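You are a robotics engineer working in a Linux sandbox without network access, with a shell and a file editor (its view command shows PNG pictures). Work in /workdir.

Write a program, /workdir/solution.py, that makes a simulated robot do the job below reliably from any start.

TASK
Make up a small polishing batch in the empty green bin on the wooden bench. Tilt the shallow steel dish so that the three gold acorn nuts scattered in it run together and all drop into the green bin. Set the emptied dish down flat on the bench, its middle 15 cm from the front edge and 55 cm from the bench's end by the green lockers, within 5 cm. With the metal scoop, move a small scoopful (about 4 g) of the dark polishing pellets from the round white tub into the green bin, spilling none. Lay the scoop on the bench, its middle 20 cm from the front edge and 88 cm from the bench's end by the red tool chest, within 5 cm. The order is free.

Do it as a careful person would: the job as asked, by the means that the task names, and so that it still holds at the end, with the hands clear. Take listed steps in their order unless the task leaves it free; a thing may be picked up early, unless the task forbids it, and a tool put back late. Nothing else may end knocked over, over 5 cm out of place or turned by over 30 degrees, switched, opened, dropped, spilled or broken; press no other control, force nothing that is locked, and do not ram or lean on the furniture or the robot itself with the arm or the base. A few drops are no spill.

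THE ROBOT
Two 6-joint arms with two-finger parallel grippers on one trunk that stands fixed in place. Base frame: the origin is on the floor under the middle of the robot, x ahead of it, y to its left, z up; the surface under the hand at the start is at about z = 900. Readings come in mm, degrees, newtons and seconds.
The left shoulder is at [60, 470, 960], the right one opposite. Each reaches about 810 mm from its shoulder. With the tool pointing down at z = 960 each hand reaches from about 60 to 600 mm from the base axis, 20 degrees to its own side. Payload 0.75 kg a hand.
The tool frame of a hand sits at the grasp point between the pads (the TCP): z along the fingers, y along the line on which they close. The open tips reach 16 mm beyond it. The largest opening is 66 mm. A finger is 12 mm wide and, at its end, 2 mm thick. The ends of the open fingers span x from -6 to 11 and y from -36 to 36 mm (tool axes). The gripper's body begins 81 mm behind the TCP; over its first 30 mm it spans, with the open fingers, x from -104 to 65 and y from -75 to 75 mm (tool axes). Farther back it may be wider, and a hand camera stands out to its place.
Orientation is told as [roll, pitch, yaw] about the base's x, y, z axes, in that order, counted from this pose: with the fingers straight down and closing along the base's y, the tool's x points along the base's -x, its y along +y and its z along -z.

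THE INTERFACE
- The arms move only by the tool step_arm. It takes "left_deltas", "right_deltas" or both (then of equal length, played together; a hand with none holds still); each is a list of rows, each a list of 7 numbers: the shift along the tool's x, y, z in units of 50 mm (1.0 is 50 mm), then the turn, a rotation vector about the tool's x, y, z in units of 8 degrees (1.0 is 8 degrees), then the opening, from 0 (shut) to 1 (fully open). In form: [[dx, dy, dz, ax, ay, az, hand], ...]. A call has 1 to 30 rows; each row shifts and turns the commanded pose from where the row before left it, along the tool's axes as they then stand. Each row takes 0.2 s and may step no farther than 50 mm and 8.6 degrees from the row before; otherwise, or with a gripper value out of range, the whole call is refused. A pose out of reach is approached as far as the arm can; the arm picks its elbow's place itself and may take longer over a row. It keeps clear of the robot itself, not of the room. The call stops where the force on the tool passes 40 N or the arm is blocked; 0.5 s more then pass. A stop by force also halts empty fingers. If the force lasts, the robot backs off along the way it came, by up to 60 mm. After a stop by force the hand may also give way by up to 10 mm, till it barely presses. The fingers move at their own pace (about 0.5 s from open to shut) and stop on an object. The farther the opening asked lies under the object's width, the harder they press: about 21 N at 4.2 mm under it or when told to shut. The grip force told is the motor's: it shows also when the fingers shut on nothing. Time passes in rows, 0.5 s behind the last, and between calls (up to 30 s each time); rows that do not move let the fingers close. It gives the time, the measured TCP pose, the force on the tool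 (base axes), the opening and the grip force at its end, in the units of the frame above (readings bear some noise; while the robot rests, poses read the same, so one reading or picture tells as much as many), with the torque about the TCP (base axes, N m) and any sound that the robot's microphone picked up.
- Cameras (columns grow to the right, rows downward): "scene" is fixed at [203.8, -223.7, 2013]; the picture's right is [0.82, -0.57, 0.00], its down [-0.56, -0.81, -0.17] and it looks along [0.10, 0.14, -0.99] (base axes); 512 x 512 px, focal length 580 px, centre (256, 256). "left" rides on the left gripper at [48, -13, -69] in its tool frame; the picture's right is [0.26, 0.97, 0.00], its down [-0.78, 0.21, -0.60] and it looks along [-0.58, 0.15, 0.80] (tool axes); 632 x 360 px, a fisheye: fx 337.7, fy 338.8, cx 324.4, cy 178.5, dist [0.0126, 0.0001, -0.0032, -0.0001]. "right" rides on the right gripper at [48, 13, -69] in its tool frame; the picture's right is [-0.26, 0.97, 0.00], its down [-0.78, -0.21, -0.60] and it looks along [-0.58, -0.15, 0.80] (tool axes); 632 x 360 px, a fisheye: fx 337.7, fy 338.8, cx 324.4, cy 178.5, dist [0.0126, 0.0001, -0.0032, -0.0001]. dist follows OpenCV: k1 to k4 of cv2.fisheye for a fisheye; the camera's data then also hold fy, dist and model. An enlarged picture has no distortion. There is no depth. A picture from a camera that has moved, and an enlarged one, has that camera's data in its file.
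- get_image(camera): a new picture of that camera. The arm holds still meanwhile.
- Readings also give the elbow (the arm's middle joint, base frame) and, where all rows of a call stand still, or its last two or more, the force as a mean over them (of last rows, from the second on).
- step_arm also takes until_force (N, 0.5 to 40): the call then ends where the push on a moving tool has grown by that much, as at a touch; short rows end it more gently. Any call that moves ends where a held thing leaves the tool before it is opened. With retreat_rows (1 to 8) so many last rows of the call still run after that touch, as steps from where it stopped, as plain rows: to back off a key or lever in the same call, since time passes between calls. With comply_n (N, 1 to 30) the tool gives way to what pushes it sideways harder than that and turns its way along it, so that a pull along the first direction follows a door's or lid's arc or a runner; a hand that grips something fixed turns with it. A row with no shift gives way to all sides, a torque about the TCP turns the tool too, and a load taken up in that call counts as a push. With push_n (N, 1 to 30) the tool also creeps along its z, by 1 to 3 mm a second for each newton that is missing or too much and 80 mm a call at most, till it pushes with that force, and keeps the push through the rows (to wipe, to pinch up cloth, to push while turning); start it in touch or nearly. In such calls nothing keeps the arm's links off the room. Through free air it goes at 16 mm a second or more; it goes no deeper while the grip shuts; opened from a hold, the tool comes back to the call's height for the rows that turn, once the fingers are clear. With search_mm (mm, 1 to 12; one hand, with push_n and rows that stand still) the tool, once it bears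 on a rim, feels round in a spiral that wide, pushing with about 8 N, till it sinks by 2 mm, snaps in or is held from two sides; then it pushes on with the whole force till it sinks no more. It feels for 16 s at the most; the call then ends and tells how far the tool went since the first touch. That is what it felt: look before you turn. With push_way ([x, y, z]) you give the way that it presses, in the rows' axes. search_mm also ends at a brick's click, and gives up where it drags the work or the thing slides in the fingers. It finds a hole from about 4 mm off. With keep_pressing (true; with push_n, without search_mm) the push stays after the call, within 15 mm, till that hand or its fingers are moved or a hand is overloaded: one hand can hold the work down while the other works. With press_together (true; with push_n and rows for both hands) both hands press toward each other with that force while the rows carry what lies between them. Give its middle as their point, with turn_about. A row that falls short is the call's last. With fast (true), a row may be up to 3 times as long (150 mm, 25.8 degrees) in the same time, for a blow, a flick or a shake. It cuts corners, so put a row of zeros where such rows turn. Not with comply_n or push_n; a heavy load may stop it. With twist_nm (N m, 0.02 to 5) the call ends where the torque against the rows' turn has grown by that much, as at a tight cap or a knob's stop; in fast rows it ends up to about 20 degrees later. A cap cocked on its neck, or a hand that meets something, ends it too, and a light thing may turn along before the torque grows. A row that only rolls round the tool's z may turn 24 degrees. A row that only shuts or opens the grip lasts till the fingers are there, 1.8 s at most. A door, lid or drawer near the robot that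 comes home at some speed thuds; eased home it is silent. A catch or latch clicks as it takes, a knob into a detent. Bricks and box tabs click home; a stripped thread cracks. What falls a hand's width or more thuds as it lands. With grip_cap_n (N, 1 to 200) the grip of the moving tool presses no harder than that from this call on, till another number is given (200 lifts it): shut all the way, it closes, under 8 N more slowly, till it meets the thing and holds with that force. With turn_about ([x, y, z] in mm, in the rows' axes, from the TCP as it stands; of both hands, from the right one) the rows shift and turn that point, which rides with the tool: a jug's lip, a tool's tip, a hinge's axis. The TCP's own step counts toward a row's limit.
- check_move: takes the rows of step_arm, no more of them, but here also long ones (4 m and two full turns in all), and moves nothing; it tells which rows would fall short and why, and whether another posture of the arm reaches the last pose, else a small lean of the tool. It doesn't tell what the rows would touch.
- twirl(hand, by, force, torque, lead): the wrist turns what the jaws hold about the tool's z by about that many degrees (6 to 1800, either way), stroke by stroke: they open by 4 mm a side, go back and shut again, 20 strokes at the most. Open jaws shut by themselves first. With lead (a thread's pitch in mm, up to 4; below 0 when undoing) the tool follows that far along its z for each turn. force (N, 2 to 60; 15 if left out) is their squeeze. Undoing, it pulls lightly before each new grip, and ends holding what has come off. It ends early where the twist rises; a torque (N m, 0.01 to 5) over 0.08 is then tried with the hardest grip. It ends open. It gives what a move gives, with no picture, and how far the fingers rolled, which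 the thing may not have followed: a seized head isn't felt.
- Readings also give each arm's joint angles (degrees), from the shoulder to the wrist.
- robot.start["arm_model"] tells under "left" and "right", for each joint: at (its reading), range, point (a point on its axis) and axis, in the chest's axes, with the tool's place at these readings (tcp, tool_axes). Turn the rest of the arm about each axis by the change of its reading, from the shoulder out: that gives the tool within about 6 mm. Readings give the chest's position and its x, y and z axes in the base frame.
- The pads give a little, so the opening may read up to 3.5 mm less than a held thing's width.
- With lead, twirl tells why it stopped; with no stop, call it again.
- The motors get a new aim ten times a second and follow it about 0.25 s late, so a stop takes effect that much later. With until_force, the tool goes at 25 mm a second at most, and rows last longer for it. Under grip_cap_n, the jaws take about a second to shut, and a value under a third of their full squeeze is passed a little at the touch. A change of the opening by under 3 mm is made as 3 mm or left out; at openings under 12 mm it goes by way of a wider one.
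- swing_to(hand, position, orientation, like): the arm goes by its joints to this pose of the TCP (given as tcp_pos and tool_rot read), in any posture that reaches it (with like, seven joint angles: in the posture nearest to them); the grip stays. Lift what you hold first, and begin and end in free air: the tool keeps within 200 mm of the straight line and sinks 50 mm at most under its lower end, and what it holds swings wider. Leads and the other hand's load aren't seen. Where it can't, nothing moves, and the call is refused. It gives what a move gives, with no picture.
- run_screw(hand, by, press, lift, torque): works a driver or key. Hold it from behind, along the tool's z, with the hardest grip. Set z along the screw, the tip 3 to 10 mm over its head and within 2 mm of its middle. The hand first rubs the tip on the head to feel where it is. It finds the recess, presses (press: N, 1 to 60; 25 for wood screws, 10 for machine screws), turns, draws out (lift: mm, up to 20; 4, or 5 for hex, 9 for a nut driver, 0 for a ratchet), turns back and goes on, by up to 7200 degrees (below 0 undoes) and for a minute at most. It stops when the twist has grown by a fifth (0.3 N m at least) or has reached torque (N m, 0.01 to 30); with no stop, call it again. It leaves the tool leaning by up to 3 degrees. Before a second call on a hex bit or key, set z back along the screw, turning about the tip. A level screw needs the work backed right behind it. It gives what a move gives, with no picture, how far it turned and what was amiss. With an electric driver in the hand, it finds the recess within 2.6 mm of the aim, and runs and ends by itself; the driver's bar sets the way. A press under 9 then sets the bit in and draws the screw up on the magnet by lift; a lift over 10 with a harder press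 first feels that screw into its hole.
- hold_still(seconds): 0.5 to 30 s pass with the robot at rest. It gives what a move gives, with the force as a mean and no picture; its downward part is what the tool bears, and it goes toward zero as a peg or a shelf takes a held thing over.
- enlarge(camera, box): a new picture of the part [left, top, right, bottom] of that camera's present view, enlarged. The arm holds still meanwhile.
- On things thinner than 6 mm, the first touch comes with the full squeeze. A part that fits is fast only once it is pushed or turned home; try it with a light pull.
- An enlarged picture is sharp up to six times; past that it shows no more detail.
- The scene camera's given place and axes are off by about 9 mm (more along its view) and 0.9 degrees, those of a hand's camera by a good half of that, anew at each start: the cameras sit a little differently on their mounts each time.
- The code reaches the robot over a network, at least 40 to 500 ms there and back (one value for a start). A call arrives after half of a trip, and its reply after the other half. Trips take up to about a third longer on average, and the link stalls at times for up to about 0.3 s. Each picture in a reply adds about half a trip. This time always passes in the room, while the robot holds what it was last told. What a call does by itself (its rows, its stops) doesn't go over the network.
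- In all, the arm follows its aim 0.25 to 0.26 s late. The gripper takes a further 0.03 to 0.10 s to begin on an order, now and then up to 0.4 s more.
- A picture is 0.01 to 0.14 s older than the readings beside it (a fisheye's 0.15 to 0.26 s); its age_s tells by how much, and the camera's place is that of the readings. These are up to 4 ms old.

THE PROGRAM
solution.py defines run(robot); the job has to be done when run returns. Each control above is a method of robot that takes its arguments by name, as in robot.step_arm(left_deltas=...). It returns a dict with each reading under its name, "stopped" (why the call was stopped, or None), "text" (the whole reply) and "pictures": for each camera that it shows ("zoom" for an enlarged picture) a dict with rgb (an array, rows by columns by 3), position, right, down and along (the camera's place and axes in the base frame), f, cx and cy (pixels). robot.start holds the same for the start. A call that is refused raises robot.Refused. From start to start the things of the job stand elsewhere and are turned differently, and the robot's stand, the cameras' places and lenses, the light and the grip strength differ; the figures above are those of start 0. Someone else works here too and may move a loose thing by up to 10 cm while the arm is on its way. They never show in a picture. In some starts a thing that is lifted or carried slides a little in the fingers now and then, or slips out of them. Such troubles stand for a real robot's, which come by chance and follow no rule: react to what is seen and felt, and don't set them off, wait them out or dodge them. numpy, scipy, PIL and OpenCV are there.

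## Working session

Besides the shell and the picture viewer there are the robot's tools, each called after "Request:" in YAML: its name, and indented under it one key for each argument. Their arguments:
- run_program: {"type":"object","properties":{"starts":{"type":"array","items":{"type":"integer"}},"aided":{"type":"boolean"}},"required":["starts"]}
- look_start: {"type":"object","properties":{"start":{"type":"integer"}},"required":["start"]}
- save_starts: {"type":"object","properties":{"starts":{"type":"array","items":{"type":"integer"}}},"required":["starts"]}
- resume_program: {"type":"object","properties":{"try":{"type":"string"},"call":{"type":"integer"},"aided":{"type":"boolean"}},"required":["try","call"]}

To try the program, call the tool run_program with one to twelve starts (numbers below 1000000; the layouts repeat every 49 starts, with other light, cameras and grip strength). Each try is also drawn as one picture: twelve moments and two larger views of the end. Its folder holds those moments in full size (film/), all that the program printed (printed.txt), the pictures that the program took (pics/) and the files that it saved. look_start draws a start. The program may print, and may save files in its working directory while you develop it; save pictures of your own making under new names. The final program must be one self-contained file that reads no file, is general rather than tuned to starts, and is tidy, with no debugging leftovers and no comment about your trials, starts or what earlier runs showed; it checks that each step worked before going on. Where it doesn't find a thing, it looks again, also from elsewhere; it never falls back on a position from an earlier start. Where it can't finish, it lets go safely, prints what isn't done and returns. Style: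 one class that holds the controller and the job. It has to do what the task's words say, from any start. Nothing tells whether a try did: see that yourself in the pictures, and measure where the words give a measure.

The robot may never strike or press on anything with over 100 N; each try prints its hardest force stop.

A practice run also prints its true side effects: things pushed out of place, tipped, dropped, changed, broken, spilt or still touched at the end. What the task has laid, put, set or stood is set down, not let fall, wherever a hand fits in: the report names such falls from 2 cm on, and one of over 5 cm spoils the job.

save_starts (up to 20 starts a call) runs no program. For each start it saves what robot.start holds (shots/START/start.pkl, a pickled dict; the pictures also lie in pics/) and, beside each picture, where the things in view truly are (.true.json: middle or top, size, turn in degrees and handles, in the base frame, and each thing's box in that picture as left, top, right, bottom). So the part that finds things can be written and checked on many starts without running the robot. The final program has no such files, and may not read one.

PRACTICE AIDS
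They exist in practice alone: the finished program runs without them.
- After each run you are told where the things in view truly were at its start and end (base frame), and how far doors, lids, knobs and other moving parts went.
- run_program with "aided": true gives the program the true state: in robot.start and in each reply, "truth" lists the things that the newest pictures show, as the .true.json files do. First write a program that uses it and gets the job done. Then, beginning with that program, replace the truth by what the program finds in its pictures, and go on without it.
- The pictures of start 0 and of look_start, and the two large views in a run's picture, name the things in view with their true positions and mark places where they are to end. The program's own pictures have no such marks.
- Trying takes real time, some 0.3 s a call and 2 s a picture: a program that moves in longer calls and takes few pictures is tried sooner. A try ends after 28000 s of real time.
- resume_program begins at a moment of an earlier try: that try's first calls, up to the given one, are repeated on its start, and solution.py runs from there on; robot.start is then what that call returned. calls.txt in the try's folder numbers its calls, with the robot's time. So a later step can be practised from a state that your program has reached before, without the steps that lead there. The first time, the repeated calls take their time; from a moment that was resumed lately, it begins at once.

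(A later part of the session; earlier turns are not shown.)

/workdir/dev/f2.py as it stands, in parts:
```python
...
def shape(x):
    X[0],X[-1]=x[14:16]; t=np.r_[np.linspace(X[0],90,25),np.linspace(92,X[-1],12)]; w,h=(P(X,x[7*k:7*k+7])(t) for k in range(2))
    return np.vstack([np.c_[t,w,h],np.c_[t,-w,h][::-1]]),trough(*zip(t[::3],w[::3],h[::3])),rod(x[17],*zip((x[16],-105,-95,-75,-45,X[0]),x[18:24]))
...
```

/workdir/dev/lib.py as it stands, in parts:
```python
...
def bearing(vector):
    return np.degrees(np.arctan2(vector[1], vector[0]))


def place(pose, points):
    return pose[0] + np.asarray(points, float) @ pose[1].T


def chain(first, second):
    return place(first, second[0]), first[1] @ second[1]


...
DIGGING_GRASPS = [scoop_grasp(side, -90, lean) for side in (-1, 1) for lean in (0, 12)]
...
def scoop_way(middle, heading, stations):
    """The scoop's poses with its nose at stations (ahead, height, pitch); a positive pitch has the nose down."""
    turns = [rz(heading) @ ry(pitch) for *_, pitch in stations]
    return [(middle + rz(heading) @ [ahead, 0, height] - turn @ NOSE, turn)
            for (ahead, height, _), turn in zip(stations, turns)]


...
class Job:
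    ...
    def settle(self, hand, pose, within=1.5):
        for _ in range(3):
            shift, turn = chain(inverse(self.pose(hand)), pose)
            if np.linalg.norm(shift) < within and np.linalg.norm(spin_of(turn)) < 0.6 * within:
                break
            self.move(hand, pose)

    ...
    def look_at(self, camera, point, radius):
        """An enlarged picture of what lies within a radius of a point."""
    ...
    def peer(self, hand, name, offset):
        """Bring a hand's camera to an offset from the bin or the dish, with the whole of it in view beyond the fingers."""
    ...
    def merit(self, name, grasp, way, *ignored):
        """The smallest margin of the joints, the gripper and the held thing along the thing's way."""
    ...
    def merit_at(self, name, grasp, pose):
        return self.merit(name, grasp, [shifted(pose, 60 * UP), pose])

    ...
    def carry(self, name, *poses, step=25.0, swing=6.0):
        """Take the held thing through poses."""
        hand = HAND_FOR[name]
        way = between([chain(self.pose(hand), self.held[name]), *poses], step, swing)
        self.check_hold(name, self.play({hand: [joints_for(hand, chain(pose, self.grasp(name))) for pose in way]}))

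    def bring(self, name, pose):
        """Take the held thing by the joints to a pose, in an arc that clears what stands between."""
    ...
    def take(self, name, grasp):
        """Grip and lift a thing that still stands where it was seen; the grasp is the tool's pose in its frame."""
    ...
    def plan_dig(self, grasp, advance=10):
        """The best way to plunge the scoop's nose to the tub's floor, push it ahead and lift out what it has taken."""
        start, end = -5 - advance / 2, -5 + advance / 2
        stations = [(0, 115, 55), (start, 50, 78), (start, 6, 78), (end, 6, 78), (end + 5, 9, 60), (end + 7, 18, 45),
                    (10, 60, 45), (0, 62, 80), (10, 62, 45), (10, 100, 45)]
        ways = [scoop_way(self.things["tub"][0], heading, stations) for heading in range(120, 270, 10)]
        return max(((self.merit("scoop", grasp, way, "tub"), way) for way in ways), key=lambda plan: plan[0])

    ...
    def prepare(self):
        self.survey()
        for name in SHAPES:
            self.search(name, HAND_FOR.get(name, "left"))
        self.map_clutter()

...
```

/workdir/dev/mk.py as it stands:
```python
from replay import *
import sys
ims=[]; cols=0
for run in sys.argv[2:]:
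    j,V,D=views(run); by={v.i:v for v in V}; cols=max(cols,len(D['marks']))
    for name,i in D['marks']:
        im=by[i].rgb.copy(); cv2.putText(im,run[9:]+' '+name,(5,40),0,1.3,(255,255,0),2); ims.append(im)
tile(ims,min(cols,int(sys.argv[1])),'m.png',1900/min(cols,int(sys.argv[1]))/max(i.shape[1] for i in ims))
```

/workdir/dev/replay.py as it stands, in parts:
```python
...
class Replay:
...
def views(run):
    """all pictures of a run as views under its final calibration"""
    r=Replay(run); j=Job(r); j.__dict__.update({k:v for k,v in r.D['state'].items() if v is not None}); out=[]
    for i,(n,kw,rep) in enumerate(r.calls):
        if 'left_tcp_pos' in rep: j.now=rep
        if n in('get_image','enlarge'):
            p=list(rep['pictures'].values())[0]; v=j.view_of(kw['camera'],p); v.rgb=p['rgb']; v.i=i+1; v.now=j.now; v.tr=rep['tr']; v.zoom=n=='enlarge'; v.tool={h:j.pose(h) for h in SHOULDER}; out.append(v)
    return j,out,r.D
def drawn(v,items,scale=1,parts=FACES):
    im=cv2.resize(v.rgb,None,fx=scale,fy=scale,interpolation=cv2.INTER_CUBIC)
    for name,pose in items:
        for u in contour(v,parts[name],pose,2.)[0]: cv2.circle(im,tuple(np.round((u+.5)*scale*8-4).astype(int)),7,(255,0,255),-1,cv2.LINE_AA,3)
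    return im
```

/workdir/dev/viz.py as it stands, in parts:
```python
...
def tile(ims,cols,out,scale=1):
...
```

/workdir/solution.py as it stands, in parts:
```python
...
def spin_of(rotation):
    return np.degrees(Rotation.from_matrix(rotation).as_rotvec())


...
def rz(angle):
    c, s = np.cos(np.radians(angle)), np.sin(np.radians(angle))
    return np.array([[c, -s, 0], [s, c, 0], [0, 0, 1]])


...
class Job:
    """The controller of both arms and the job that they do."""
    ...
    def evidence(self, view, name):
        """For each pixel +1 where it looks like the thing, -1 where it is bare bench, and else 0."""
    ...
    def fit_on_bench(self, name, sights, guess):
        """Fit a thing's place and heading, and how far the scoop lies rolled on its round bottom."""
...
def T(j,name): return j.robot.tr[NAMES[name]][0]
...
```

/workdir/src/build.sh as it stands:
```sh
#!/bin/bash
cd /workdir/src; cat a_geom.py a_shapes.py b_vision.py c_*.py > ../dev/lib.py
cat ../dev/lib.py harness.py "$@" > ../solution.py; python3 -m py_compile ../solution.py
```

Request:
run_program:
  starts: [0,9]
  aided: true

```text
start 0: the program ran to its end; ended at 277 s after 133 calls; force stops 0; side effects: none; picture: runs/026_start0/film.png
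truly, at the start (base frame, mm): parts dish middle [370.0, 200.0, 912.0], turned 0.0 degrees; finished bin middle [370.0, 30.0, 930.0], turned 90.0 degrees; tarnished acorn nut middle [340.0, 220.0, 919.0], turned 0.0 degrees; tarnished acorn nut middle [370.0, 175.0, 919.0], turned 0.0 degrees; tarnished acorn nut middle [400.0, 220.0, 919.0], turned 0.0 degrees; main bench top top [630.0, -200.0, 900.0], turned -90.0 degrees; flour scoop middle [361.0, -332.0, 921.0], turned 177.0 degrees; tub of tumbling media middle [330.0, -127.0, 940.0], turned 92.0 degrees; idle screw middle [549.0, -350.0, 970.0], turned to 0.0 degrees (shut 0.0, open 180.0); carburettor top middle [600.0, -350.0, 1025.0], turned -90.0 degrees; new spark plug middle [590.0, 460.0, 944.0], turned 0.0 degrees; used spark plug middle [590.0, 420.0, 944.0], turned 0.0 degrees; horn fuse middle [600.0, -514.0, 937.0], turned -90.0 degrees; choke knob middle [628.0, -388.0, 998.0], slid to -0.0 (shut 0.0, open 15.0); sooty spark plug middle [590.0, 380.0, 944.0], turned 0.0 degrees; lamp fuse middle [600.0, -560.0, 937.0], turned -90.0 degrees
truly, at the end (base frame, mm): parts dish middle [377.0, 298.0, 912.0], turned 30.0 degrees; finished bin middle [371.0, 17.0, 930.0], turned 95.0 degrees; tarnished acorn nut middle [334.0, -1.0, 919.0], turned 7.0 degrees; tarnished acorn nut middle [315.0, 43.0, 917.0], turned 175.0 degrees; tarnished acorn nut middle [426.0, 7.0, 919.0], turned 53.0 degrees; main bench top top [630.0, -200.0, 900.0], turned -90.0 degrees; flour scoop middle [430.0, -362.0, 921.0], turned 75.0 degrees; tub of tumbling media middle [330.0, -127.0, 940.0], turned 92.0 degrees
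truly, parts that move: idle screw turns from 0 (shut) to 180 (open) degrees: 0 at the start, 0 to 0 on the way, 0 at the end; choke knob slides from 0 (shut) to 15 (open) mm: -0 at the start, -0 to -0 on the way, -0 at the end; remote button slides from 0 (shut) to 5 (open) mm: -0 at the start, -0 to -0 on the way, -0 at the end; relay drawer slides from 0 (shut) to 304 (open) mm: 0 at the start, 0 to 0 on the way, 0 at the end; bearing drawer slides from 0 (shut) to 304 (open) mm: 0 at the start, 0 to 0 on the way, 0 at the end; fuse drawer slides from 0 (shut) to 304 (open) mm: 0 at the start, 0 to 0 on the way, 0 at the end; supply switch turns from 0 (shut) to 50 (open) degrees: -0 at the start, -0 to -0 on the way, -0 at the end; voltage dial turns from 0 (shut) to 180 (open) degrees: 0 at the start, 0 to 0 on the way, 0 at the end
took scoop 52; refit [-22. -23.  29.]; STOP 73 stopped in row 3 (right hand): the force on the tool changed by as much as was asked; the 
rel 78 t144; pel 9; dish nuts 3; took dish 102; refit [-0. 74. 23.]; rel 119 t242; dish nuts 0; bin nuts 5;

start 9: the program ran to its end; ended at 340 s after 196 calls; force stops 0; side effects: none; picture: runs/026_start9/film.png
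truly, at the start (base frame, mm): parts dish middle [470.0, 200.0, 912.0], turned 0.0 degrees; finished bin middle [430.0, 33.0, 930.0], turned -82.0 degrees; tarnished acorn nut middle [440.0, 220.0, 919.0], turned 0.0 degrees; tarnished acorn nut middle [470.0, 175.0, 919.0], turned 0.0 degrees; tarnished acorn nut middle [500.0, 220.0, 919.0], turned 0.0 degrees; main bench top top [730.0, -200.0, 900.0], turned -90.0 degrees; flour scoop middle [521.0, -349.0, 921.0], turned -32.0 degrees; tub of tumbling media middle [448.0, -153.0, 940.0], turned 95.0 degrees; idle screw middle [649.0, -350.0, 970.0], turned to 0.0 degrees (shut 0.0, open 180.0); bearing drawer middle [490.0, -444.0, 767.0], slid to 0.0 (shut 0.0, open 304.0); relay drawer middle [490.0, 533.0, 767.0], slid to 0.0 (shut 0.0, open 304.0); carburettor top middle [700.0, -350.0, 1025.0], turned -90.0 degrees; new spark plug middle [690.0, 460.0, 944.0], turned 0.0 degrees; used spark plug middle [690.0, 420.0, 944.0], turned 0.0 degrees
truly, at the end (base frame, mm): parts dish middle [482.0, 299.0, 912.0], turned 30.0 degrees; finished bin middle [417.0, 28.0, 930.0], turned -82.0 degrees; tarnished acorn nut middle [426.0, -2.0, 917.0], turned 74.0 degrees; tarnished acorn nut middle [357.0, 54.0, 917.0], turned 134.0 degrees; tarnished acorn nut middle [453.0, 33.0, 917.0], turned 8.0 degrees; main bench top top [730.0, -200.0, 900.0], turned -90.0 degrees; flour scoop middle [530.0, -371.0, 921.0], turned -150.0 degrees; tub of tumbling media middle [448.0, -153.0, 940.0], turned 95.0 degrees
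truly, parts that move: idle screw turns from 0 (shut) to 180 (open) degrees: 0 at the start, 0 to 0 on the way, 0 at the end; bearing drawer slides from 0 (shut) to 304 (open) mm: 0 at the start, 0 to 0 on the way, 0 at the end; relay drawer slides from 0 (shut) to 304 (open) mm: 0 at the start, 0 to 0 on the way, 0 at the end; choke knob slides from 0 (shut) to 15 (open) mm: -0 at the start, -0 to -0 on the way, -0 at the end; fuse drawer slides from 0 (shut) to 304 (open) mm: 0 at the start, 0 to 0 on the way, 0 at the end; supply switch turns from 0 (shut) to 50 (open) degrees: -0 at the start, -0 to -0 on the way, -0 at the end; voltage dial turns from 0 (shut) to 180 (open) degrees: 0 at the start, 0 to 0 on the way, 0 at the end; spark test button slides from 0 (shut) to 5 (open) mm: -0 at the start, -0 to -0 on the way, -0 at the end
took scoop 61; refit [-22.  16.  37.]; rel 89 t126; pel 3; took scoop 108; refit [-22. -28.  49.]; rel 139 t214; pel 16; dish nuts 3; took dish 163; refit [-0. 74. 23.]; rel 180 t306; dish nuts 0; bin nuts 3;
```

View /workdir/runs/026_start9/film.png

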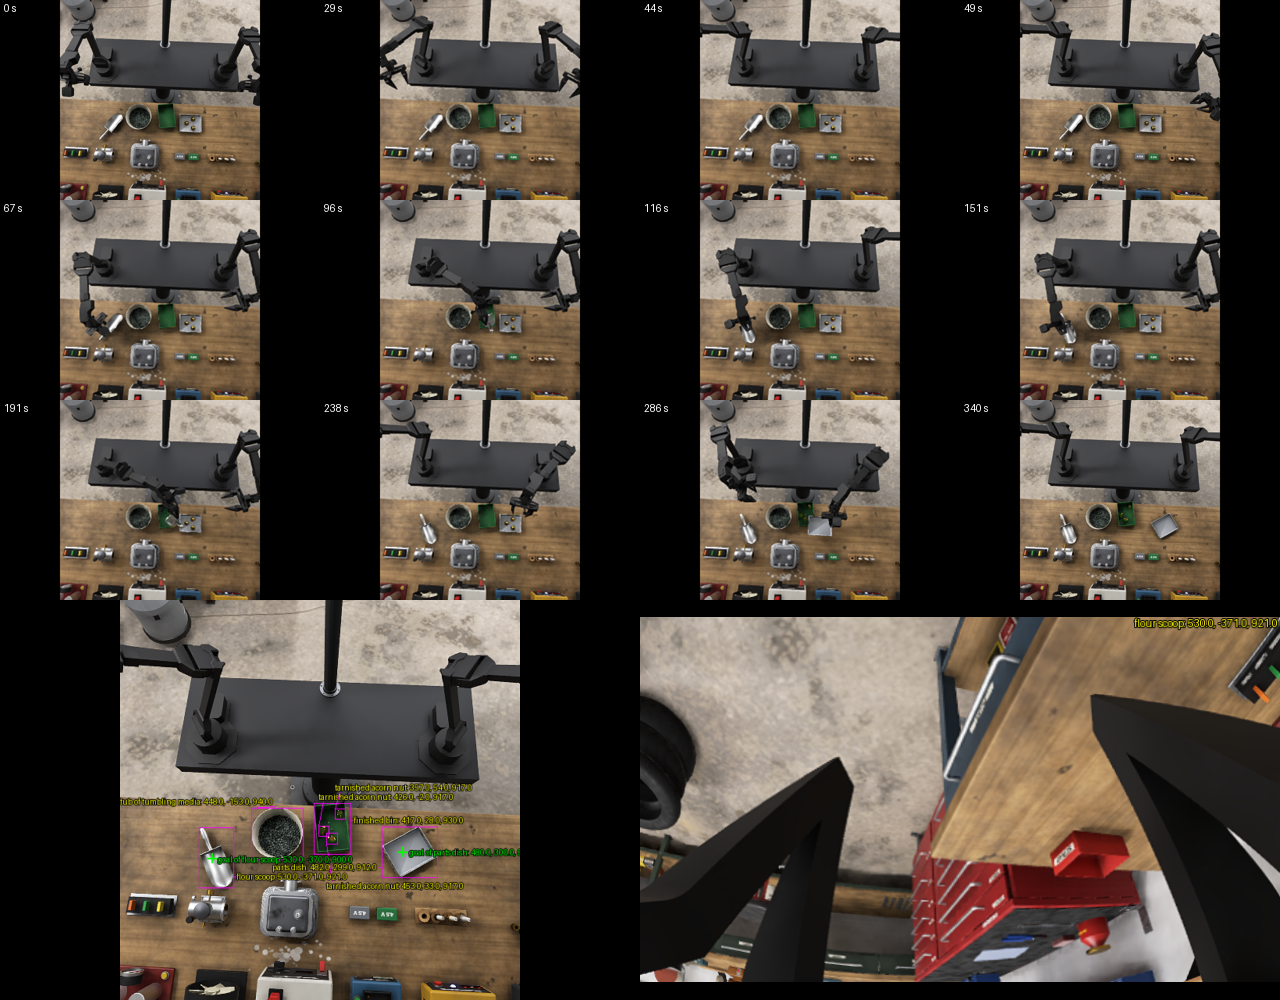

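```bash
cd /workdir/dev; python3 mk.py 6 026_start0 026_start9; cat r22.py; python3 - <<'E'
import pickle
D=pickle.load(open('/workdir/runs/026_start9/log.pkl','rb'))
print(D['start'].keys()); print([ (t['name'],t) for t in D['start']['truth']['things'] if 'tub' in t['name'] or 'bin' in t['name']] if isinstance(D['start']['truth'],dict) else [t for t in D['start']['truth'] if 'tub' in t['name'] or 'bin' in t['name']])
print(D['calls'][-2][2]['tr'].get('finished bin'), D['calls'][-2][2]['tr'].get('tub of tumbling media'))
E
```

```text
from replay import *
import sys
run,a,b=sys.argv[1],int(sys.argv[2]),int(sys.argv[3]); name=sys.argv[4] if len(sys.argv)>4 else 'flour scoop'; h='right' if 'scoop' in name else 'left'
D=Replay(run).D
for i,(n,kw,rep) in enumerate(D['calls']):
    if a<=i+1<=b:
        t=rep['tr'].get(name,[{}])[0]
        print(i+1,n[:6],rep.get('clock'),*([rep[h+'_tcp_pos'],rep[h+'_width'],rep[h+'_grip_force'],rep[h+'_contact_force']] if h+'_width' in rep else []),t.get('centre'),t.get('yaw'),t.get('tilt'),rep.get('sound',''),(rep.get('stopped') or '')[:70])
dict_keys(['stopped', 'text', 'clock', 'left_tcp_pos', 'left_tool_rot', 'left_contact_force', 'left_torque', 'left_width', 'left_grip_force', 'left_joint angles', 'left_elbow', 'right_tcp_pos', 'right_tool_rot', 'right_contact_force', 'right_torque', 'right_width', 'right_grip_force', 'right_joint angles', 'right_elbow', 'chest position', 'chest axes', 'truth', 'pictures', 'arm_model'])
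[{'name': 'finished bin', 'centre': [430.0, 33.0, 930.0], 'size': [110.0, 160.0, 60.0], 'yaw': -82.0, 'tilt': 0, 'foot_top_z': [900.0, 960.0]}, {'name': 'tub of tumbling media', 'centre': [448.0, -153.0, 940.0], 'size': [170.0, 166.0, 80.0], 'yaw': 95.0, 'tilt': 0, 'foot_top_z': [900.0, 980.0]}]
[{'name': 'finished bin', 'centre': [417.0, 28.0, 930.0], 'size': [110.0, 160.0, 60.0], 'yaw': -82.0, 'tilt': 0, 'foot_top_z': [900.0, 960.0]}] [{'name': 'tub of tumbling media', 'centre': [448.0, -153.0, 940.0], 'size': [170.0, 166.0, 80.0], 'yaw': 95.0, 'tilt': 0, 'foot_top_z': [900.0, 980.0]}]Traceback (most recent call last):
  File "/workdir/dev/mk.py", line 7, in <module>
    im=by[i].rgb.copy(); cv2.putText(im,run[9:]+' '+name,(5,40),0,1.3,(255,255,0),2); ims.append(im)
       ~~^^^
KeyError: 82
```

View /workdir/dev/m.png

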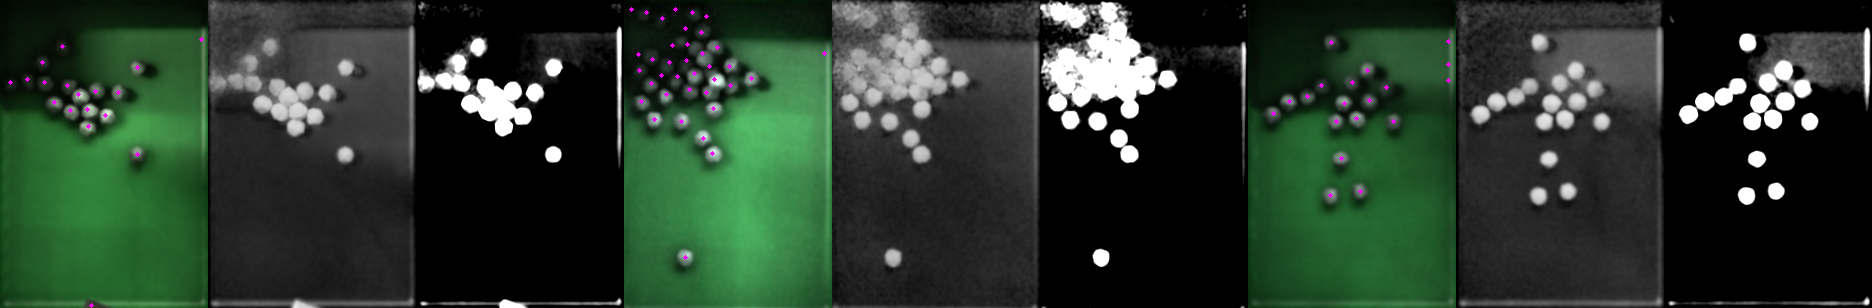

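```bash
cd /workdir/dev; cat > mk.py <<'E'
from replay import *
import sys,glob,os
ims=[]; cols=int(sys.argv[1]); only=os.environ.get('ONLY','')
for pat in sys.argv[2:]:
  for run in sorted(os.path.basename(p) for p in glob.glob('/workdir/runs/'+pat)):
    D=Replay(run).D
    for name,i in D['marks']:
        if only not in name: continue
        n,kw,rep=[c for c in D['calls'][:i+1] if c[0] in('enlarge','get_image')][-1]
        im=list(rep['pictures'].values())[0]['rgb']; h,w=im.shape[:2]
        if h==w: im=im[h//2-170:h//2+170,w//2-220:w//2+220]
        im=np.uint8(255*(im/255.)**.7); cv2.putText(im,run[9:]+' '+name,(5,25),0,.9,(255,255,0),2); ims.append(im)
c=min(cols,len(ims)); tile(ims,c,'m.png',min(1,1900/c/max(i.shape[1] for i in ims)))
E
python3 mk.py 5 '026*'; python3 r22.py 026_start9 56 139 | grep step | awk 'NR%1==0' | cut -c1-150 | head -70
```

```text
56 step_a 70.4 [528.5, -378.1, 932.1] 23.3 0.1 [2.5, 1.7, 5.9] [521.0, -350.0, 920.0] -32.0 3  
57 step_a 71.2 [526.6, -375.6, 928.1] 23.3 0.2 [16.3, 2.3, 2.3] [519.0, -352.0, 921.0] -32.0 10  
58 step_a 71.9 [528.7, -376.8, 932.3] 23.3 0.0 [-1.7, 1.3, -8.0] [521.0, -350.0, 921.0] -32.0 1  
59 step_a 73.1 [529.4, -377.8, 934.9] 1.9 29.8 [-2.4, 1.3, -2.7] [523.0, -350.0, 921.0] -35.0 1  
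60 step_a 74.1 [526.2, -375.0, 942.5] 1.9 29.8 [0.8, 0.4, -10.1] [519.0, -348.0, 930.0] -34.0 1  
61 step_a 75.4 [525.6, -377.0, 1032.9] 1.9 30.1 [1.8, 0.3, -9.7] [520.0, -350.0, 1020.0] -35.0 1  
62 step_a 78.2 [469.9, -203.1, 1134.2] 1.9 29.4 [0.4, 0.3, 5.5] [481.0, -181.0, 1118.0] -40.0 56  
67 step_a 80.2 [440.8, -184.4, 1075.4] 1.9 29.9 [3.0, 0.4, 3.8] [458.0, -164.0, 1062.0] -40.0 79  
68 step_a 81.0 [439.5, -180.0, 1072.7] 1.9 30.0 [-8.0, -13.7, -2.2] [456.0, -159.0, 1059.0] -39.0 78  
69 step_a 81.7 [441.3, -181.9, 1072.6] 1.9 29.8 [-5.3, -9.2, -4.1] [458.0, -161.0, 1059.0] -39.0 78  
70 step_a 86.4 [483.8, -212.2, 1022.7] 1.9 29.8 [0.4, 3.4, -7.5] [493.0, -188.0, 1006.0] -40.0 46  
71 step_a 90.6 [477.5, -210.2, 1108.2] 1.9 29.7 [-0.4, -0.2, -8.2] [486.0, -187.0, 1092.0] -40.0 45  
72 step_a 96.4 [501.0, 20.7, 1119.2] 1.9 29.7 [-17.3, -24.6, -12.7] [493.0, 43.0, 1096.0] 11.0 50  
77 step_a 102.4 [386.2, -7.8, 1069.6] 1.9 30.4 [2.3, 1.5, 5.6] [390.0, 28.0, 1058.0] -171.0 109  
78 step_a 105.0 [502.9, 22.5, 1138.7] 1.9 30.1 [-11.6, -15.7, -8.0] [494.0, 43.0, 1099.0] 12.0 48  
79 step_a 105.8 [503.3, 23.2, 1135.6] 1.9 30.2 [-11.1, -14.3, -7.7] [494.0, 43.0, 1111.0] 10.0 49  
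80 step_a 109.8 [503.3, 22.9, 1136.3] 1.9 30.2 [-8.0, -10.6, -4.8] [494.0, 43.0, 1112.0] 10.0 49  
81 step_a 115.3 [499.3, -357.5, 1027.3] 1.9 30.0 [1.5, 1.0, 2.9] [529.0, -365.0, 1017.0] -151.0 2  
82 step_a 116.5 [495.6, -357.8, 971.5] 1.9 30.2 [2.3, 1.2, 3.9] [526.0, -365.0, 962.0] -150.0 3  
84 step_a 117.9 [500.0, -364.9, 948.2] 1.9 30.1 [2.1, 1.2, 4.8] [529.0, -372.0, 936.0] -150.0 1  
85 step_a 119.0 [499.0, -364.5, 934.4] 1.9 30.5 [2.3, 0.5, 4.4] [528.0, -371.0, 922.0] -151.0 1  
86 step_a 120.2 [498.9, -364.5, 933.9] 22.9 0.0 [1.7, 0.3, 4.6] [527.0, -371.0, 921.0] -151.0 0  
87 step_a 122.0 [497.9, -361.5, 1002.1] 22.9 0.0 [0.2, -1.0, -8.3] [527.0, -371.0, 921.0] -151.0 0  
88 step_a 123.4 [498.8, -362.8, 1111.7] 22.9 0.0 [-19.4, -5.3, -12.0] [527.0, -371.0, 921.0] -151.0 0  
89 step_a 126.7 [176.7, -630.7, 1227.5] 22.9 0.0 [5.3, -5.4, 10.8] [527.0, -371.0, 921.0] -151.0 0  
91 step_a 131.9 [175.4, -630.4, 1226.5] 22.9 0.2 [4.8, -5.2, 5.8] [527.0, -371.0, 921.0] -151.0 0  
93 step_a 132.8 [175.3, -630.3, 1226.5] 22.9 0.0 [5.3, -4.7, 6.0] [527.0, -371.0, 921.0] -151.0 0  
94 step_a 138.0 [175.0, -629.9, 1226.3] 22.9 0.1 [4.4, -4.0, 4.3] [527.0, -371.0, 921.0] -151.0 0  
97 step_a 142.4 [175.0, -629.5, 1226.3] 22.9 0.0 [3.1, -2.7, 2.5] [527.0, -371.0, 921.0] -151.0 0  
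98 step_a 143.2 [174.9, -629.4, 1226.3] 22.9 0.1 [2.8, -2.7, 2.7] [527.0, -371.0, 921.0] -151.0 0  
99 step_a 146.6 [513.4, -391.6, 1104.4] 22.9 0.1 [-20.5, -5.4, -12.2] [527.0, -371.0, 921.0] -151.0 0  
100 step_a 148.0 [509.2, -383.6, 989.9] 22.9 0.1 [1.8, 0.7, 6.8] [527.0, -371.0, 921.0] -151.0 0  
103 step_a 149.5 [512.6, -393.1, 962.0] 22.9 0.1 [2.8, 0.5, 6.3] [527.0, -371.0, 921.0] -151.0 0  
104 step_a 150.9 [514.1, -396.6, 933.0] 22.9 0.0 [1.4, 1.5, 6.6] [527.0, -370.0, 920.0] -151.0 4  
105 step_a 151.7 [516.6, -396.2, 932.3] 22.9 0.0 [-15.7, -4.0, -1.1] [527.0, -370.0, 920.0] -151.0 3  
106 step_a 152.8 [518.0, -396.1, 932.6] 1.9 29.9 [-8.9, -2.5, 1.3] [528.0, -370.0, 920.0] -151.0 3  
107 step_a 153.8 [511.5, -395.3, 942.0] 1.9 29.8 [0.5, 0.0, -10.5] [521.0, -369.0, 930.0] -151.0 2  
108 step_a 155.2 [515.9, -395.6, 1032.6] 1.9 29.7 [1.6, 1.5, -8.5] [526.0, -369.0, 1020.0] -151.0 2  
109 step_a 161.7 [498.4, -152.3, 1137.9] 1.9 29.8 [-8.6, -10.1, -4.6] [493.0, -172.0, 1117.0] -20.0 57  
114 step_a 163.6 [454.7, -149.6, 1072.5] 1.9 30.2 [2.2, 1.4, 3.9] [457.0, -169.0, 1057.0] -19.0 78  
115 step_a 164.4 [458.3, -143.6, 1077.4] 1.9 30.0 [-8.1, -14.6, -1.3] [461.0, -162.0, 1062.0] -20.0 78  
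116 step_a 165.2 [457.6, -143.8, 1070.9] 1.9 30.1 [5.0, 8.0, 0.8] [460.0, -163.0, 1055.0] -19.0 78  
117 step_a 166.1 [456.7, -147.0, 1071.8] 1.9 30.0 [6.6, 11.3, -3.9] [459.0, -166.0, 1056.0] -19.0 78  
118 step_a 170.4 [514.3, -162.4, 1031.0] 1.9 29.9 [-13.3, -14.7, -6.5] [505.0, -181.0, 1008.0] -21.0 45  
119 step_a 174.6 [509.2, -158.3, 1106.4] 1.9 29.8 [-15.7, -16.8, -10.0] [502.0, -178.0, 1082.0] -21.0 45  
120 step_a 181.2 [463.2, 79.3, 1123.1] 1.8 30.3 [-16.0, -26.8, -13.7] [483.0, 70.0, 1091.0] 39.0 55  
121 step_a 182.0 [461.1, 84.8, 1122.3] 1.8 29.9 [-15.6, -26.4, -12.7] [482.0, 75.0, 1090.0] 41.0 55  
126 step_a 187.8 [384.3, -3.6, 1072.2] 1.8 30.0 [1.1, 1.9, 5.4] [411.0, 11.0, 1061.0] -140.0 108  
127 step_a 190.4 [465.1, 82.9, 1141.8] 1.8 29.6 [-10.1, -17.0, -8.5] [485.0, 72.0, 1094.0] 40.0 54  
128 step_a 191.2 [465.2, 83.5, 1136.9] 1.8 29.9 [-9.8, -13.5, -6.7] [485.0, 73.0, 1103.0] 39.0 56  
129 step_a 195.2 [465.6, 83.4, 1136.9] 1.8 30.1 [-2.7, -5.3, -1.0] [486.0, 73.0, 1103.0] 39.0 56  
130 step_a 202.1 [520.6, -370.7, 1067.3] 1.9 30.0 [-2.5, 0.1, 0.2] [522.0, -336.0, 1034.0] -139.0 10  
131 step_a 203.3 [514.1, -390.1, 1030.9] 1.9 29.8 [0.8, 1.4, 3.1] [518.0, -356.0, 997.0] -150.0 5  
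132 step_a 204.5 [520.9, -394.8, 977.2] 1.9 30.0 [2.6, -0.8, 4.7] [526.0, -361.0, 943.0] -151.0 7  
134 step_a 205.8 [520.5, -401.6, 956.6] 1.9 30.3 [6.2, -0.2, 4.2] [526.0, -369.0, 922.0] -150.0 9  
135 step_a 206.8 [523.8, -404.0, 952.1] 1.9 29.9 [7.1, -1.2, 9.9] [529.0, -370.0, 920.0] -150.0 4  
136 step_a 207.9 [523.1, -402.9, 949.7] 22.9 0.0 [5.0, 0.3, 5.3] [530.0, -371.0, 921.0] -150.0 1  
137 step_a 209.7 [520.9, -399.2, 1017.5] 22.9 0.1 [0.5, 0.1, -7.8] [530.0, -371.0, 921.0] -150.0 0  
138 step_a 211.1 [519.7, -400.1, 1114.6] 22.9 0.0 [-22.6, -3.5, -12.9] [530.0, -371.0, 921.0] -150.0 0  
139 step_a 214.2 [180.5, -630.9, 1225.6] 22.9 0.1 [5.8, -5.9, 10.7] [530.0, -371.0, 921.0] -150.0 0  
```

View /workdir/dev/m.png

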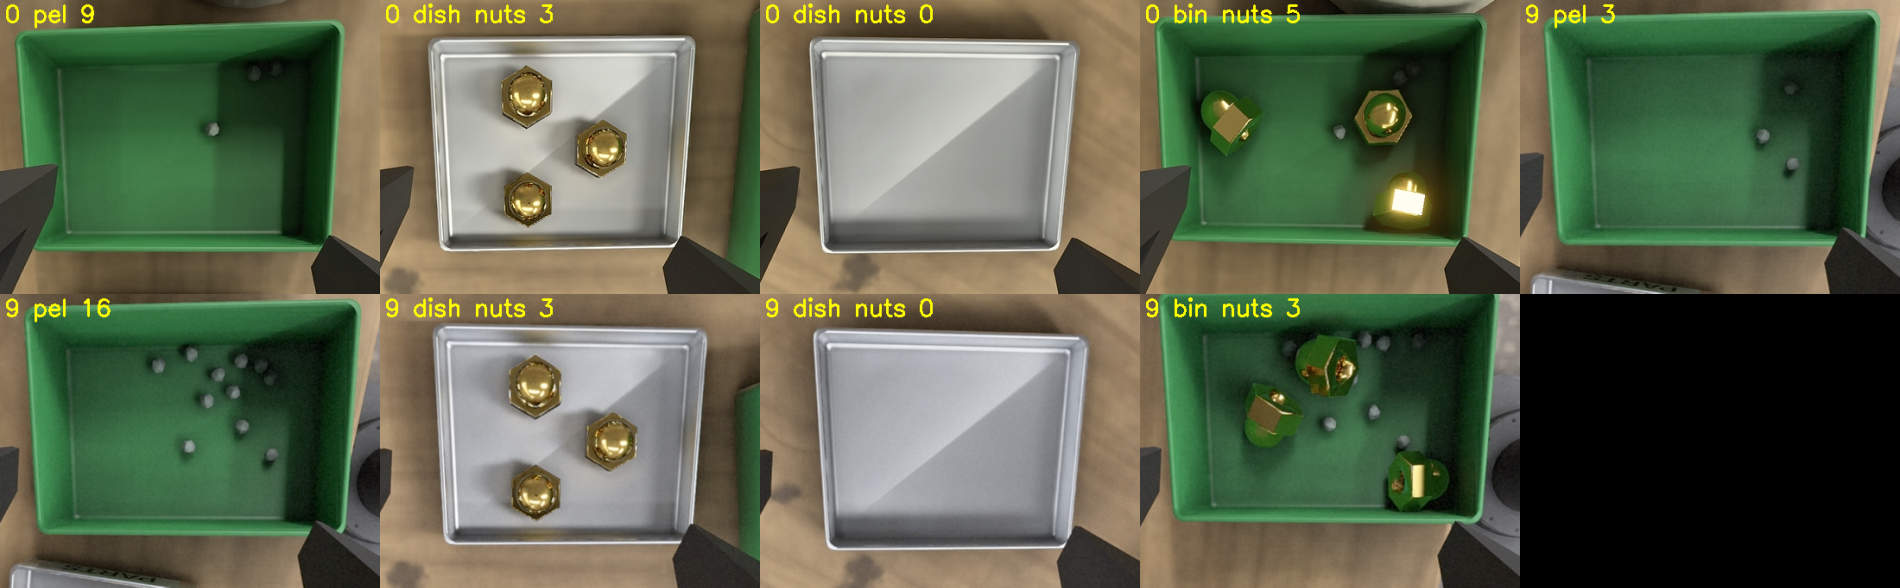

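```bash
cd /workdir/src; cat > x11.py <<'E'
def experiment(j):
    j.prepare(); s=j.things['scoop']; g=max(DIGGING_GRASPS,key=lambda g:j.merit_at('scoop',g,s))
    j.peer('left','tub',[-170,340,380]); j.take('scoop',g); tub=j.things['tub'][0]
    j.bring('scoop',j.plan_dig(g)[1][0])
    m,hd=max((min(j.merit('scoop',g,scoop_way(tub,a,[(10,100,45)]),'tub'),12)-.1*abs(a-130),a) for a in range(120,270,10)); print(hd,round(m))
    for l in (10,10,0,5,15,0,10,20):
        way=j.plan_dig(g,l)[1]
        j.carry('scoop',way[1]); j.settle('right',chain(way[1],g),2)
        j.carry('scoop',*way[2:6],step=6.4,swing=3); j.carry('scoop',*way[6:],swing=5)
        w=scoop_way(tub,hd,[(10,100,45)]); j.carry('scoop',*w)
        j.look_at('left',place(w[0],[95,0,10]),60); j.marks.append(('l %d'%l,len(j.robot.calls)))
        j.carry('scoop',way[-1],*scoop_way(tub,bearing(way[0][1][:,1])-90,[(-10,65,70),(-10,62,106),(-10,65,78)]),swing=7)
E
./build.sh x11.py
```

```text
(no output)
```

Request:
run_program:
  starts: [0,6]
  aided: true

```text
start 0: the program ran to its end; ended at 84 s after 54 calls; force stops 0; side effects: media scoop is still touched; picture: runs/027_start0/film.png
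truly, at the start (base frame, mm): parts dish middle [370.0, 200.0, 912.0], turned 0.0 degrees; finished bin middle [370.0, 30.0, 930.0], turned 90.0 degrees; tarnished acorn nut middle [340.0, 220.0, 919.0], turned 0.0 degrees; tarnished acorn nut middle [370.0, 175.0, 919.0], turned 0.0 degrees; tarnished acorn nut middle [400.0, 220.0, 919.0], turned 0.0 degrees; main bench top top [630.0, -200.0, 900.0], turned -90.0 degrees; flour scoop middle [361.0, -332.0, 921.0], turned 177.0 degrees; tub of tumbling media middle [330.0, -127.0, 940.0], turned 92.0 degrees; idle screw middle [549.0, -350.0, 970.0], turned to 0.0 degrees (shut 0.0, open 180.0); carburettor top middle [600.0, -350.0, 1025.0], turned -90.0 degrees; new spark plug middle [590.0, 460.0, 944.0], turned 0.0 degrees; used spark plug middle [590.0, 420.0, 944.0], turned 0.0 degrees; horn fuse middle [600.0, -514.0, 937.0], turned -90.0 degrees; choke knob middle [628.0, -388.0, 998.0], slid to -0.0 (shut 0.0, open 15.0); sooty spark plug middle [590.0, 380.0, 944.0], turned 0.0 degrees; lamp fuse middle [600.0, -560.0, 937.0], turned -90.0 degrees
truly, at the end (base frame, mm): parts dish middle [370.0, 200.0, 912.0], turned 0.0 degrees; finished bin middle [370.0, 30.0, 930.0], turned 90.0 degrees; tarnished acorn nut middle [340.0, 220.0, 919.0], turned 0.0 degrees; tarnished acorn nut middle [370.0, 175.0, 919.0], turned 0.0 degrees; tarnished acorn nut middle [400.0, 220.0, 919.0], turned 0.0 degrees; main bench top top [630.0, -200.0, 900.0], turned -90.0 degrees; flour scoop middle [362.0, -334.0, 921.0], turned 177.0 degrees; tub of tumbling media middle [330.0, -127.0, 940.0], turned 92.0 degrees; idle screw middle [549.0, -350.0, 970.0], turned to 0.0 degrees (shut 0.0, open 180.0); bearing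 drawer middle [390.0, -444.0, 767.0], slid to 0.0 (shut 0.0, open 304.0); carburettor middle [606.0, -350.0, 957.0], turned -90.0 degrees; carburettor top middle [600.0, -350.0, 1025.0], turned -90.0 degrees; choke knob middle [628.0, -388.0, 998.0], slid to -0.0 (shut 0.0, open 15.0); horn fuse middle [600.0, -514.0, 937.0], turned -90.0 degrees; lamp fuse middle [600.0, -560.0, 937.0], turned -90.0 degrees; fuse block middle [600.0, -560.0, 915.0], turned -90.0 degrees
truly, parts that move: idle screw turns from 0 (shut) to 180 (open) degrees: 0 at the start, 0 to 0 on the way, 0 at the end; choke knob slides from 0 (shut) to 15 (open) mm: -0 at the start, -0 to -0 on the way, -0 at the end; remote button slides from 0 (shut) to 5 (open) mm: -0 at the start, -0 to -0 on the way, -0 at the end; relay drawer slides from 0 (shut) to 304 (open) mm: 0 at the start, 0 to 0 on the way, 0 at the end; bearing drawer slides from 0 (shut) to 304 (open) mm: 0 at the start, 0 to 0 on the way, 0 at the end
Traceback (most recent call last):
  File "solution.py", line 844, in take
    self.carry(name, shifted(now, 15 * UP), step=8)
    ~~~~~~~~~~^^^^^^^^^^^^^^^^^^^^^^^^^^^^^^^^^^^^^
  File "solution.py", line 815, in carry
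    self.check_hold(name, self.play({hand: [joints_for(hand, chain(pose, self.grasp(name))) for pose in way]}))
    ~~~~~~~~~~~~~~~^^^^^^^^^^^^^^^^^^^^^^^^^^^^^^^^^^^^^^^^^^^^^^^^^^^^^^^^^^^^^^^^^^^^^^^^^^^^^^^^^^^^^^^^^^^^
  File "solution.py", line 807, in check_hold
    raise RuntimeError(f"the {name} is not in the hand")
RuntimeError: the scoop is not in the hand

start 6: the program ran to its end; ended at 65 s after 46 calls; force stops 0; side effects: none; picture: runs/027_start6/film.png
truly, at the start (base frame, mm): parts dish middle [470.0, 250.0, 912.0], turned 0.0 degrees; finished bin middle [470.0, 80.0, 930.0], turned 90.0 degrees; tarnished acorn nut middle [440.0, 270.0, 919.0], turned 0.0 degrees; tarnished acorn nut middle [470.0, 225.0, 919.0], turned 0.0 degrees; tarnished acorn nut middle [500.0, 270.0, 919.0], turned 0.0 degrees; main bench top top [730.0, -150.0, 900.0], turned -90.0 degrees; flour scoop middle [532.0, -316.0, 921.0], turned 179.0 degrees; tub of tumbling media middle [479.0, -96.0, 940.0], turned -79.0 degrees; idle screw middle [649.0, -300.0, 970.0], turned to 0.0 degrees (shut 0.0, open 180.0); bearing drawer middle [490.0, -394.0, 767.0], slid to 0.0 (shut 0.0, open 304.0); used spark plug middle [690.0, 470.0, 944.0], turned 0.0 degrees; sooty spark plug middle [690.0, 430.0, 944.0], turned 0.0 degrees; new spark plug middle [690.0, 510.0, 944.0], turned 0.0 degrees; relay drawer middle [490.0, 583.0, 767.0], slid to 0.0 (shut 0.0, open 304.0)
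truly, at the end (base frame, mm): parts dish middle [470.0, 250.0, 912.0], turned 0.0 degrees; finished bin middle [470.0, 80.0, 930.0], turned 90.0 degrees; tarnished acorn nut middle [440.0, 270.0, 919.0], turned 0.0 degrees; tarnished acorn nut middle [470.0, 225.0, 919.0], turned 0.0 degrees; tarnished acorn nut middle [500.0, 270.0, 919.0], turned 0.0 degrees; main bench top top [730.0, -150.0, 900.0], turned -90.0 degrees; flour scoop middle [532.0, -316.0, 921.0], turned 179.0 degrees; tub of tumbling media middle [479.0, -96.0, 940.0], turned -79.0 degrees; idle screw middle [649.0, -300.0, 970.0], turned to 0.0 degrees (shut 0.0, open 180.0); carburettor top middle [700.0, -300.0, 1025.0], turned -90.0 degrees; carburettor middle [706.0, -300.0, 957.0], turned -90.0 degrees; choke knob middle [728.0, -338.0, 998.0], slid to -0.0 (shut 0.0, open 15.0); horn fuse middle [700.0, -464.0, 937.0], turned -90.0 degrees; lamp fuse middle [700.0, -510.0, 937.0], turned -90.0 degrees; fuse block middle [700.0, -510.0, 915.0], turned -90.0 degrees; fan fuse middle [700.0, -556.0, 937.0], turned -90.0 degrees
truly, parts that move: idle screw turns from 0 (shut) to 180 (open) degrees: 0 at the start, 0 to 0 on the way, 0 at the end; bearing drawer slides from 0 (shut) to 304 (open) mm: 0 at the start, 0 to 0 on the way, 0 at the end; relay drawer slides from 0 (shut) to 304 (open) mm: 0 at the start, 0 to 0 on the way, 0 at the end; choke knob slides from 0 (shut) to 15 (open) mm: -0 at the start, -0 to -0 on the way, -0 at the end; fuse drawer slides from 0 (shut) to 304 (open) mm: 0 at the start, 0 to 0 on the way, 0 at the end
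Traceback (most recent call last):
  File "solution.py", line 1042, in run
    try: experiment(j)
         ~~~~~~~~~~^^^
  File "solution.py", line 1047, in experiment
    j.peer('left','tub',[-170,340,380]); j.take('scoop',g); tub=j.things['tub'][0]
                                         ~~~~~~^^^^^^^^^^^
  File "solution.py", line 836, in take
    raise RuntimeError(f"the {name} has been moved")
RuntimeError: the scoop has been moved
```

```bash
cd /workdir/dev; sed -i 's/if h==w: im=im\[h\/\/2-170:h\/\/2+170,w\/\/2-220:w\/\/2+220\]/if h==w: im=im[h\/\/2-190:h\/\/2+190,w\/\/2-220:w\/\/2+220]/' mk.py; python3 mk.py 8 '027*'
```

```text
Traceback (most recent call last):
  File "/workdir/dev/mk.py", line 13, in <module>
    c=min(cols,len(ims)); tile(ims,c,'m.png',min(1,1900/c/max(i.shape[1] for i in ims)))
                                                   ~~~~^~
ZeroDivisionError: division by zero
```

View /workdir/dev/m.png

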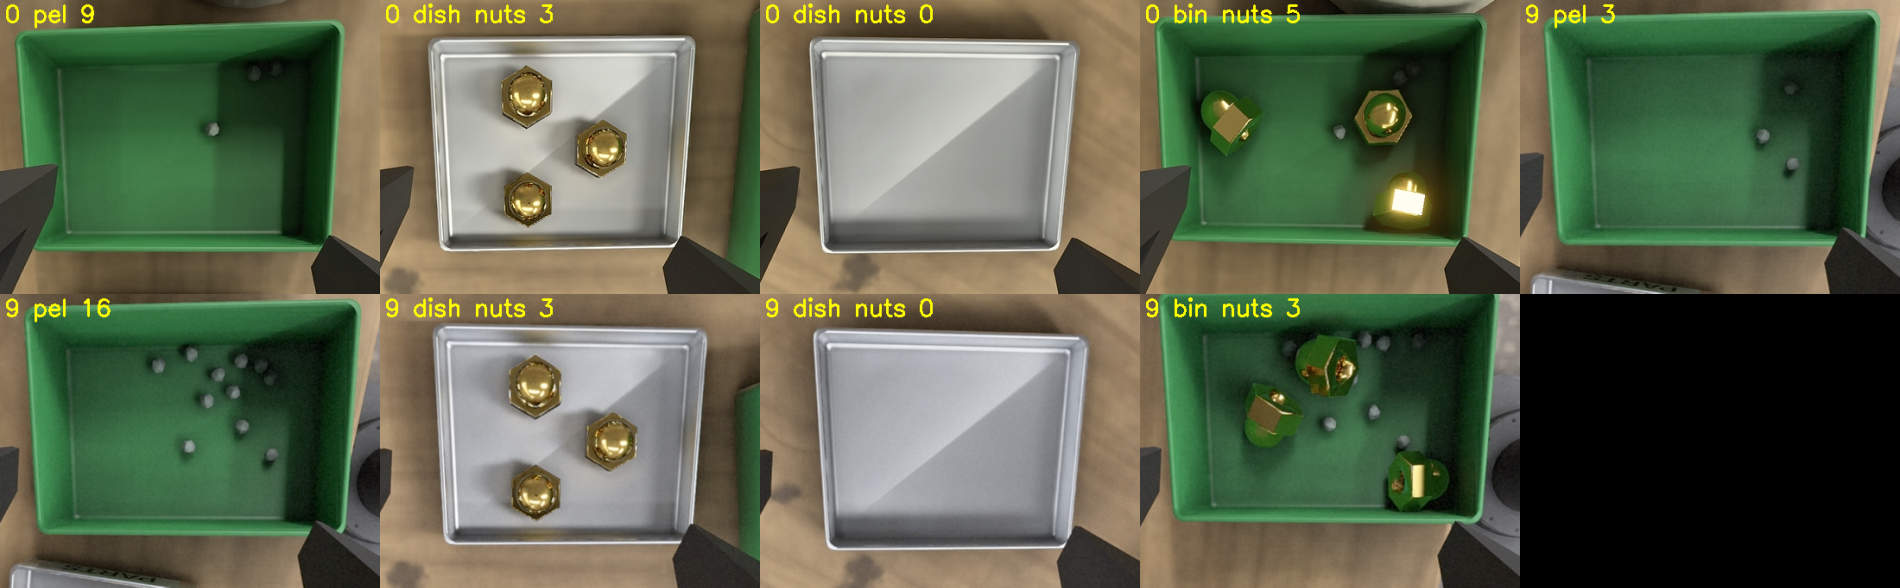

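```bash
cd /workdir/dev; rm m.png; python3 r22.py 027_start0 44 54 | cut -c1-170; cat > r28.py <<'E'
# replay a run and show the scoop fits near call N
from replay import *
import sys,lib
run=sys.argv[1]; r=Replay(run); j=Job(r); ims=[]
src=open(f'/workdir/runs/{run}/solution.py').read()
j2,V,D=views(run); T=[v for v in V if 'flour scoop' in v.tr]
name=sys.argv[2]; known=j2.things.get(name)
vs=[v for v in V if int(sys.argv[3])<=v.i<=int(sys.argv[4])]
t=T[-1].tr['flour scoop'][0]; print(t); tp=(np.array([*t['centre'][:2],900.]),rz(bearing(np.array(t['centre'])-t['handles'][0])))
for v in vs:
    ev=j2.evidence(v,name); p,c,d=j2.fit_on_bench(name,[(v,ev)],tp); print(v.i,v.camera,v.zoom,p[0]-tp[0],spin_of(tp[1].T@p[1]),round(c,2),round(d,2))
    ims+=[drawn(v,[(name,p)]),np.uint8(127+127*np.clip(ev,-1,1))]
tile(ims,6,'m.png',.5)
E
python3 r28.py 027_start6 scoop 37 46
```

```text
44 step_a 74.5 [340.3, -334.0, 998.6] 23.0 0.1 [1.8, -0.5, 5.3] [361.0, -332.0, 921.0] 177.0 0  
45 get_im None [361.0, -332.0, 921.0] 177.0 0  
46 enlarg None [361.0, -332.0, 921.0] 177.0 0  
47 step_a 76.6 [342.4, -343.7, 963.1] 23.0 0.1 [0.9, 1.5, 6.4] [361.0, -332.0, 921.0] 177.0 0  
48 step_a 77.6 [339.3, -340.1, 964.5] 23.0 0.1 [-9.5, -8.3, -4.4] [361.0, -332.0, 921.0] 177.0 0  
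49 step_a 79.1 [342.1, -348.2, 935.3] 23.0 0.0 [0.3, 1.6, 6.3] [361.0, -332.0, 921.0] 177.0 0  
50 step_a 80.0 [339.0, -346.7, 935.6] 23.0 0.0 [0.0, -1.9, -1.6] [361.0, -332.0, 921.0] 177.0 0  
51 step_a 81.0 [343.0, -345.8, 936.2] 23.0 0.1 [-2.3, -0.3, -4.5] [361.0, -331.0, 921.0] 177.0 2  
52 step_a 81.9 [339.9, -347.2, 937.7] 23.0 0.1 [12.8, 5.9, -1.7] [361.0, -332.0, 921.0] 177.0 0  
53 step_a 83.2 [338.2, -348.0, 937.9] 1.9 20.9 [5.3, 2.2, 0.8] [358.0, -332.0, 921.0] 177.0 0  
54 step_a 84.4 [342.3, -345.4, 951.8] 3.4 0.1 [-0.5, 2.1, -9.5] [362.0, -335.0, 921.0] 177.0 5  
{'name': 'flour scoop', 'centre': [532.0, -316.0, 921.0], 'size': [219.0, 75.0, 41.0], 'yaw': 179.0, 'tilt': 0, 'foot_top_z': [900.0, 941.0], 'handles': [[467.0, -316.0, 925.0]]}
37 scene False [ -1.6 -12.8   1.7] [-17.2  -0.2   1.2] 0.49 0.0
38 scene True [  2.7 -13.6   1.9] [-18.3   0.2  -1.2] 0.84 0.0
39 scene False [ -1.5 -12.7   1.6] [-16.9  -0.2   1.3] 0.5 0.0
45 right False [ 4.9 -2.9  0. ] [-2.   0.  -1.2] 0.51 0.0
46 scene True [  5.2 -11.2   1.1] [-14.    0.1  -1. ] 0.62 0.01
```

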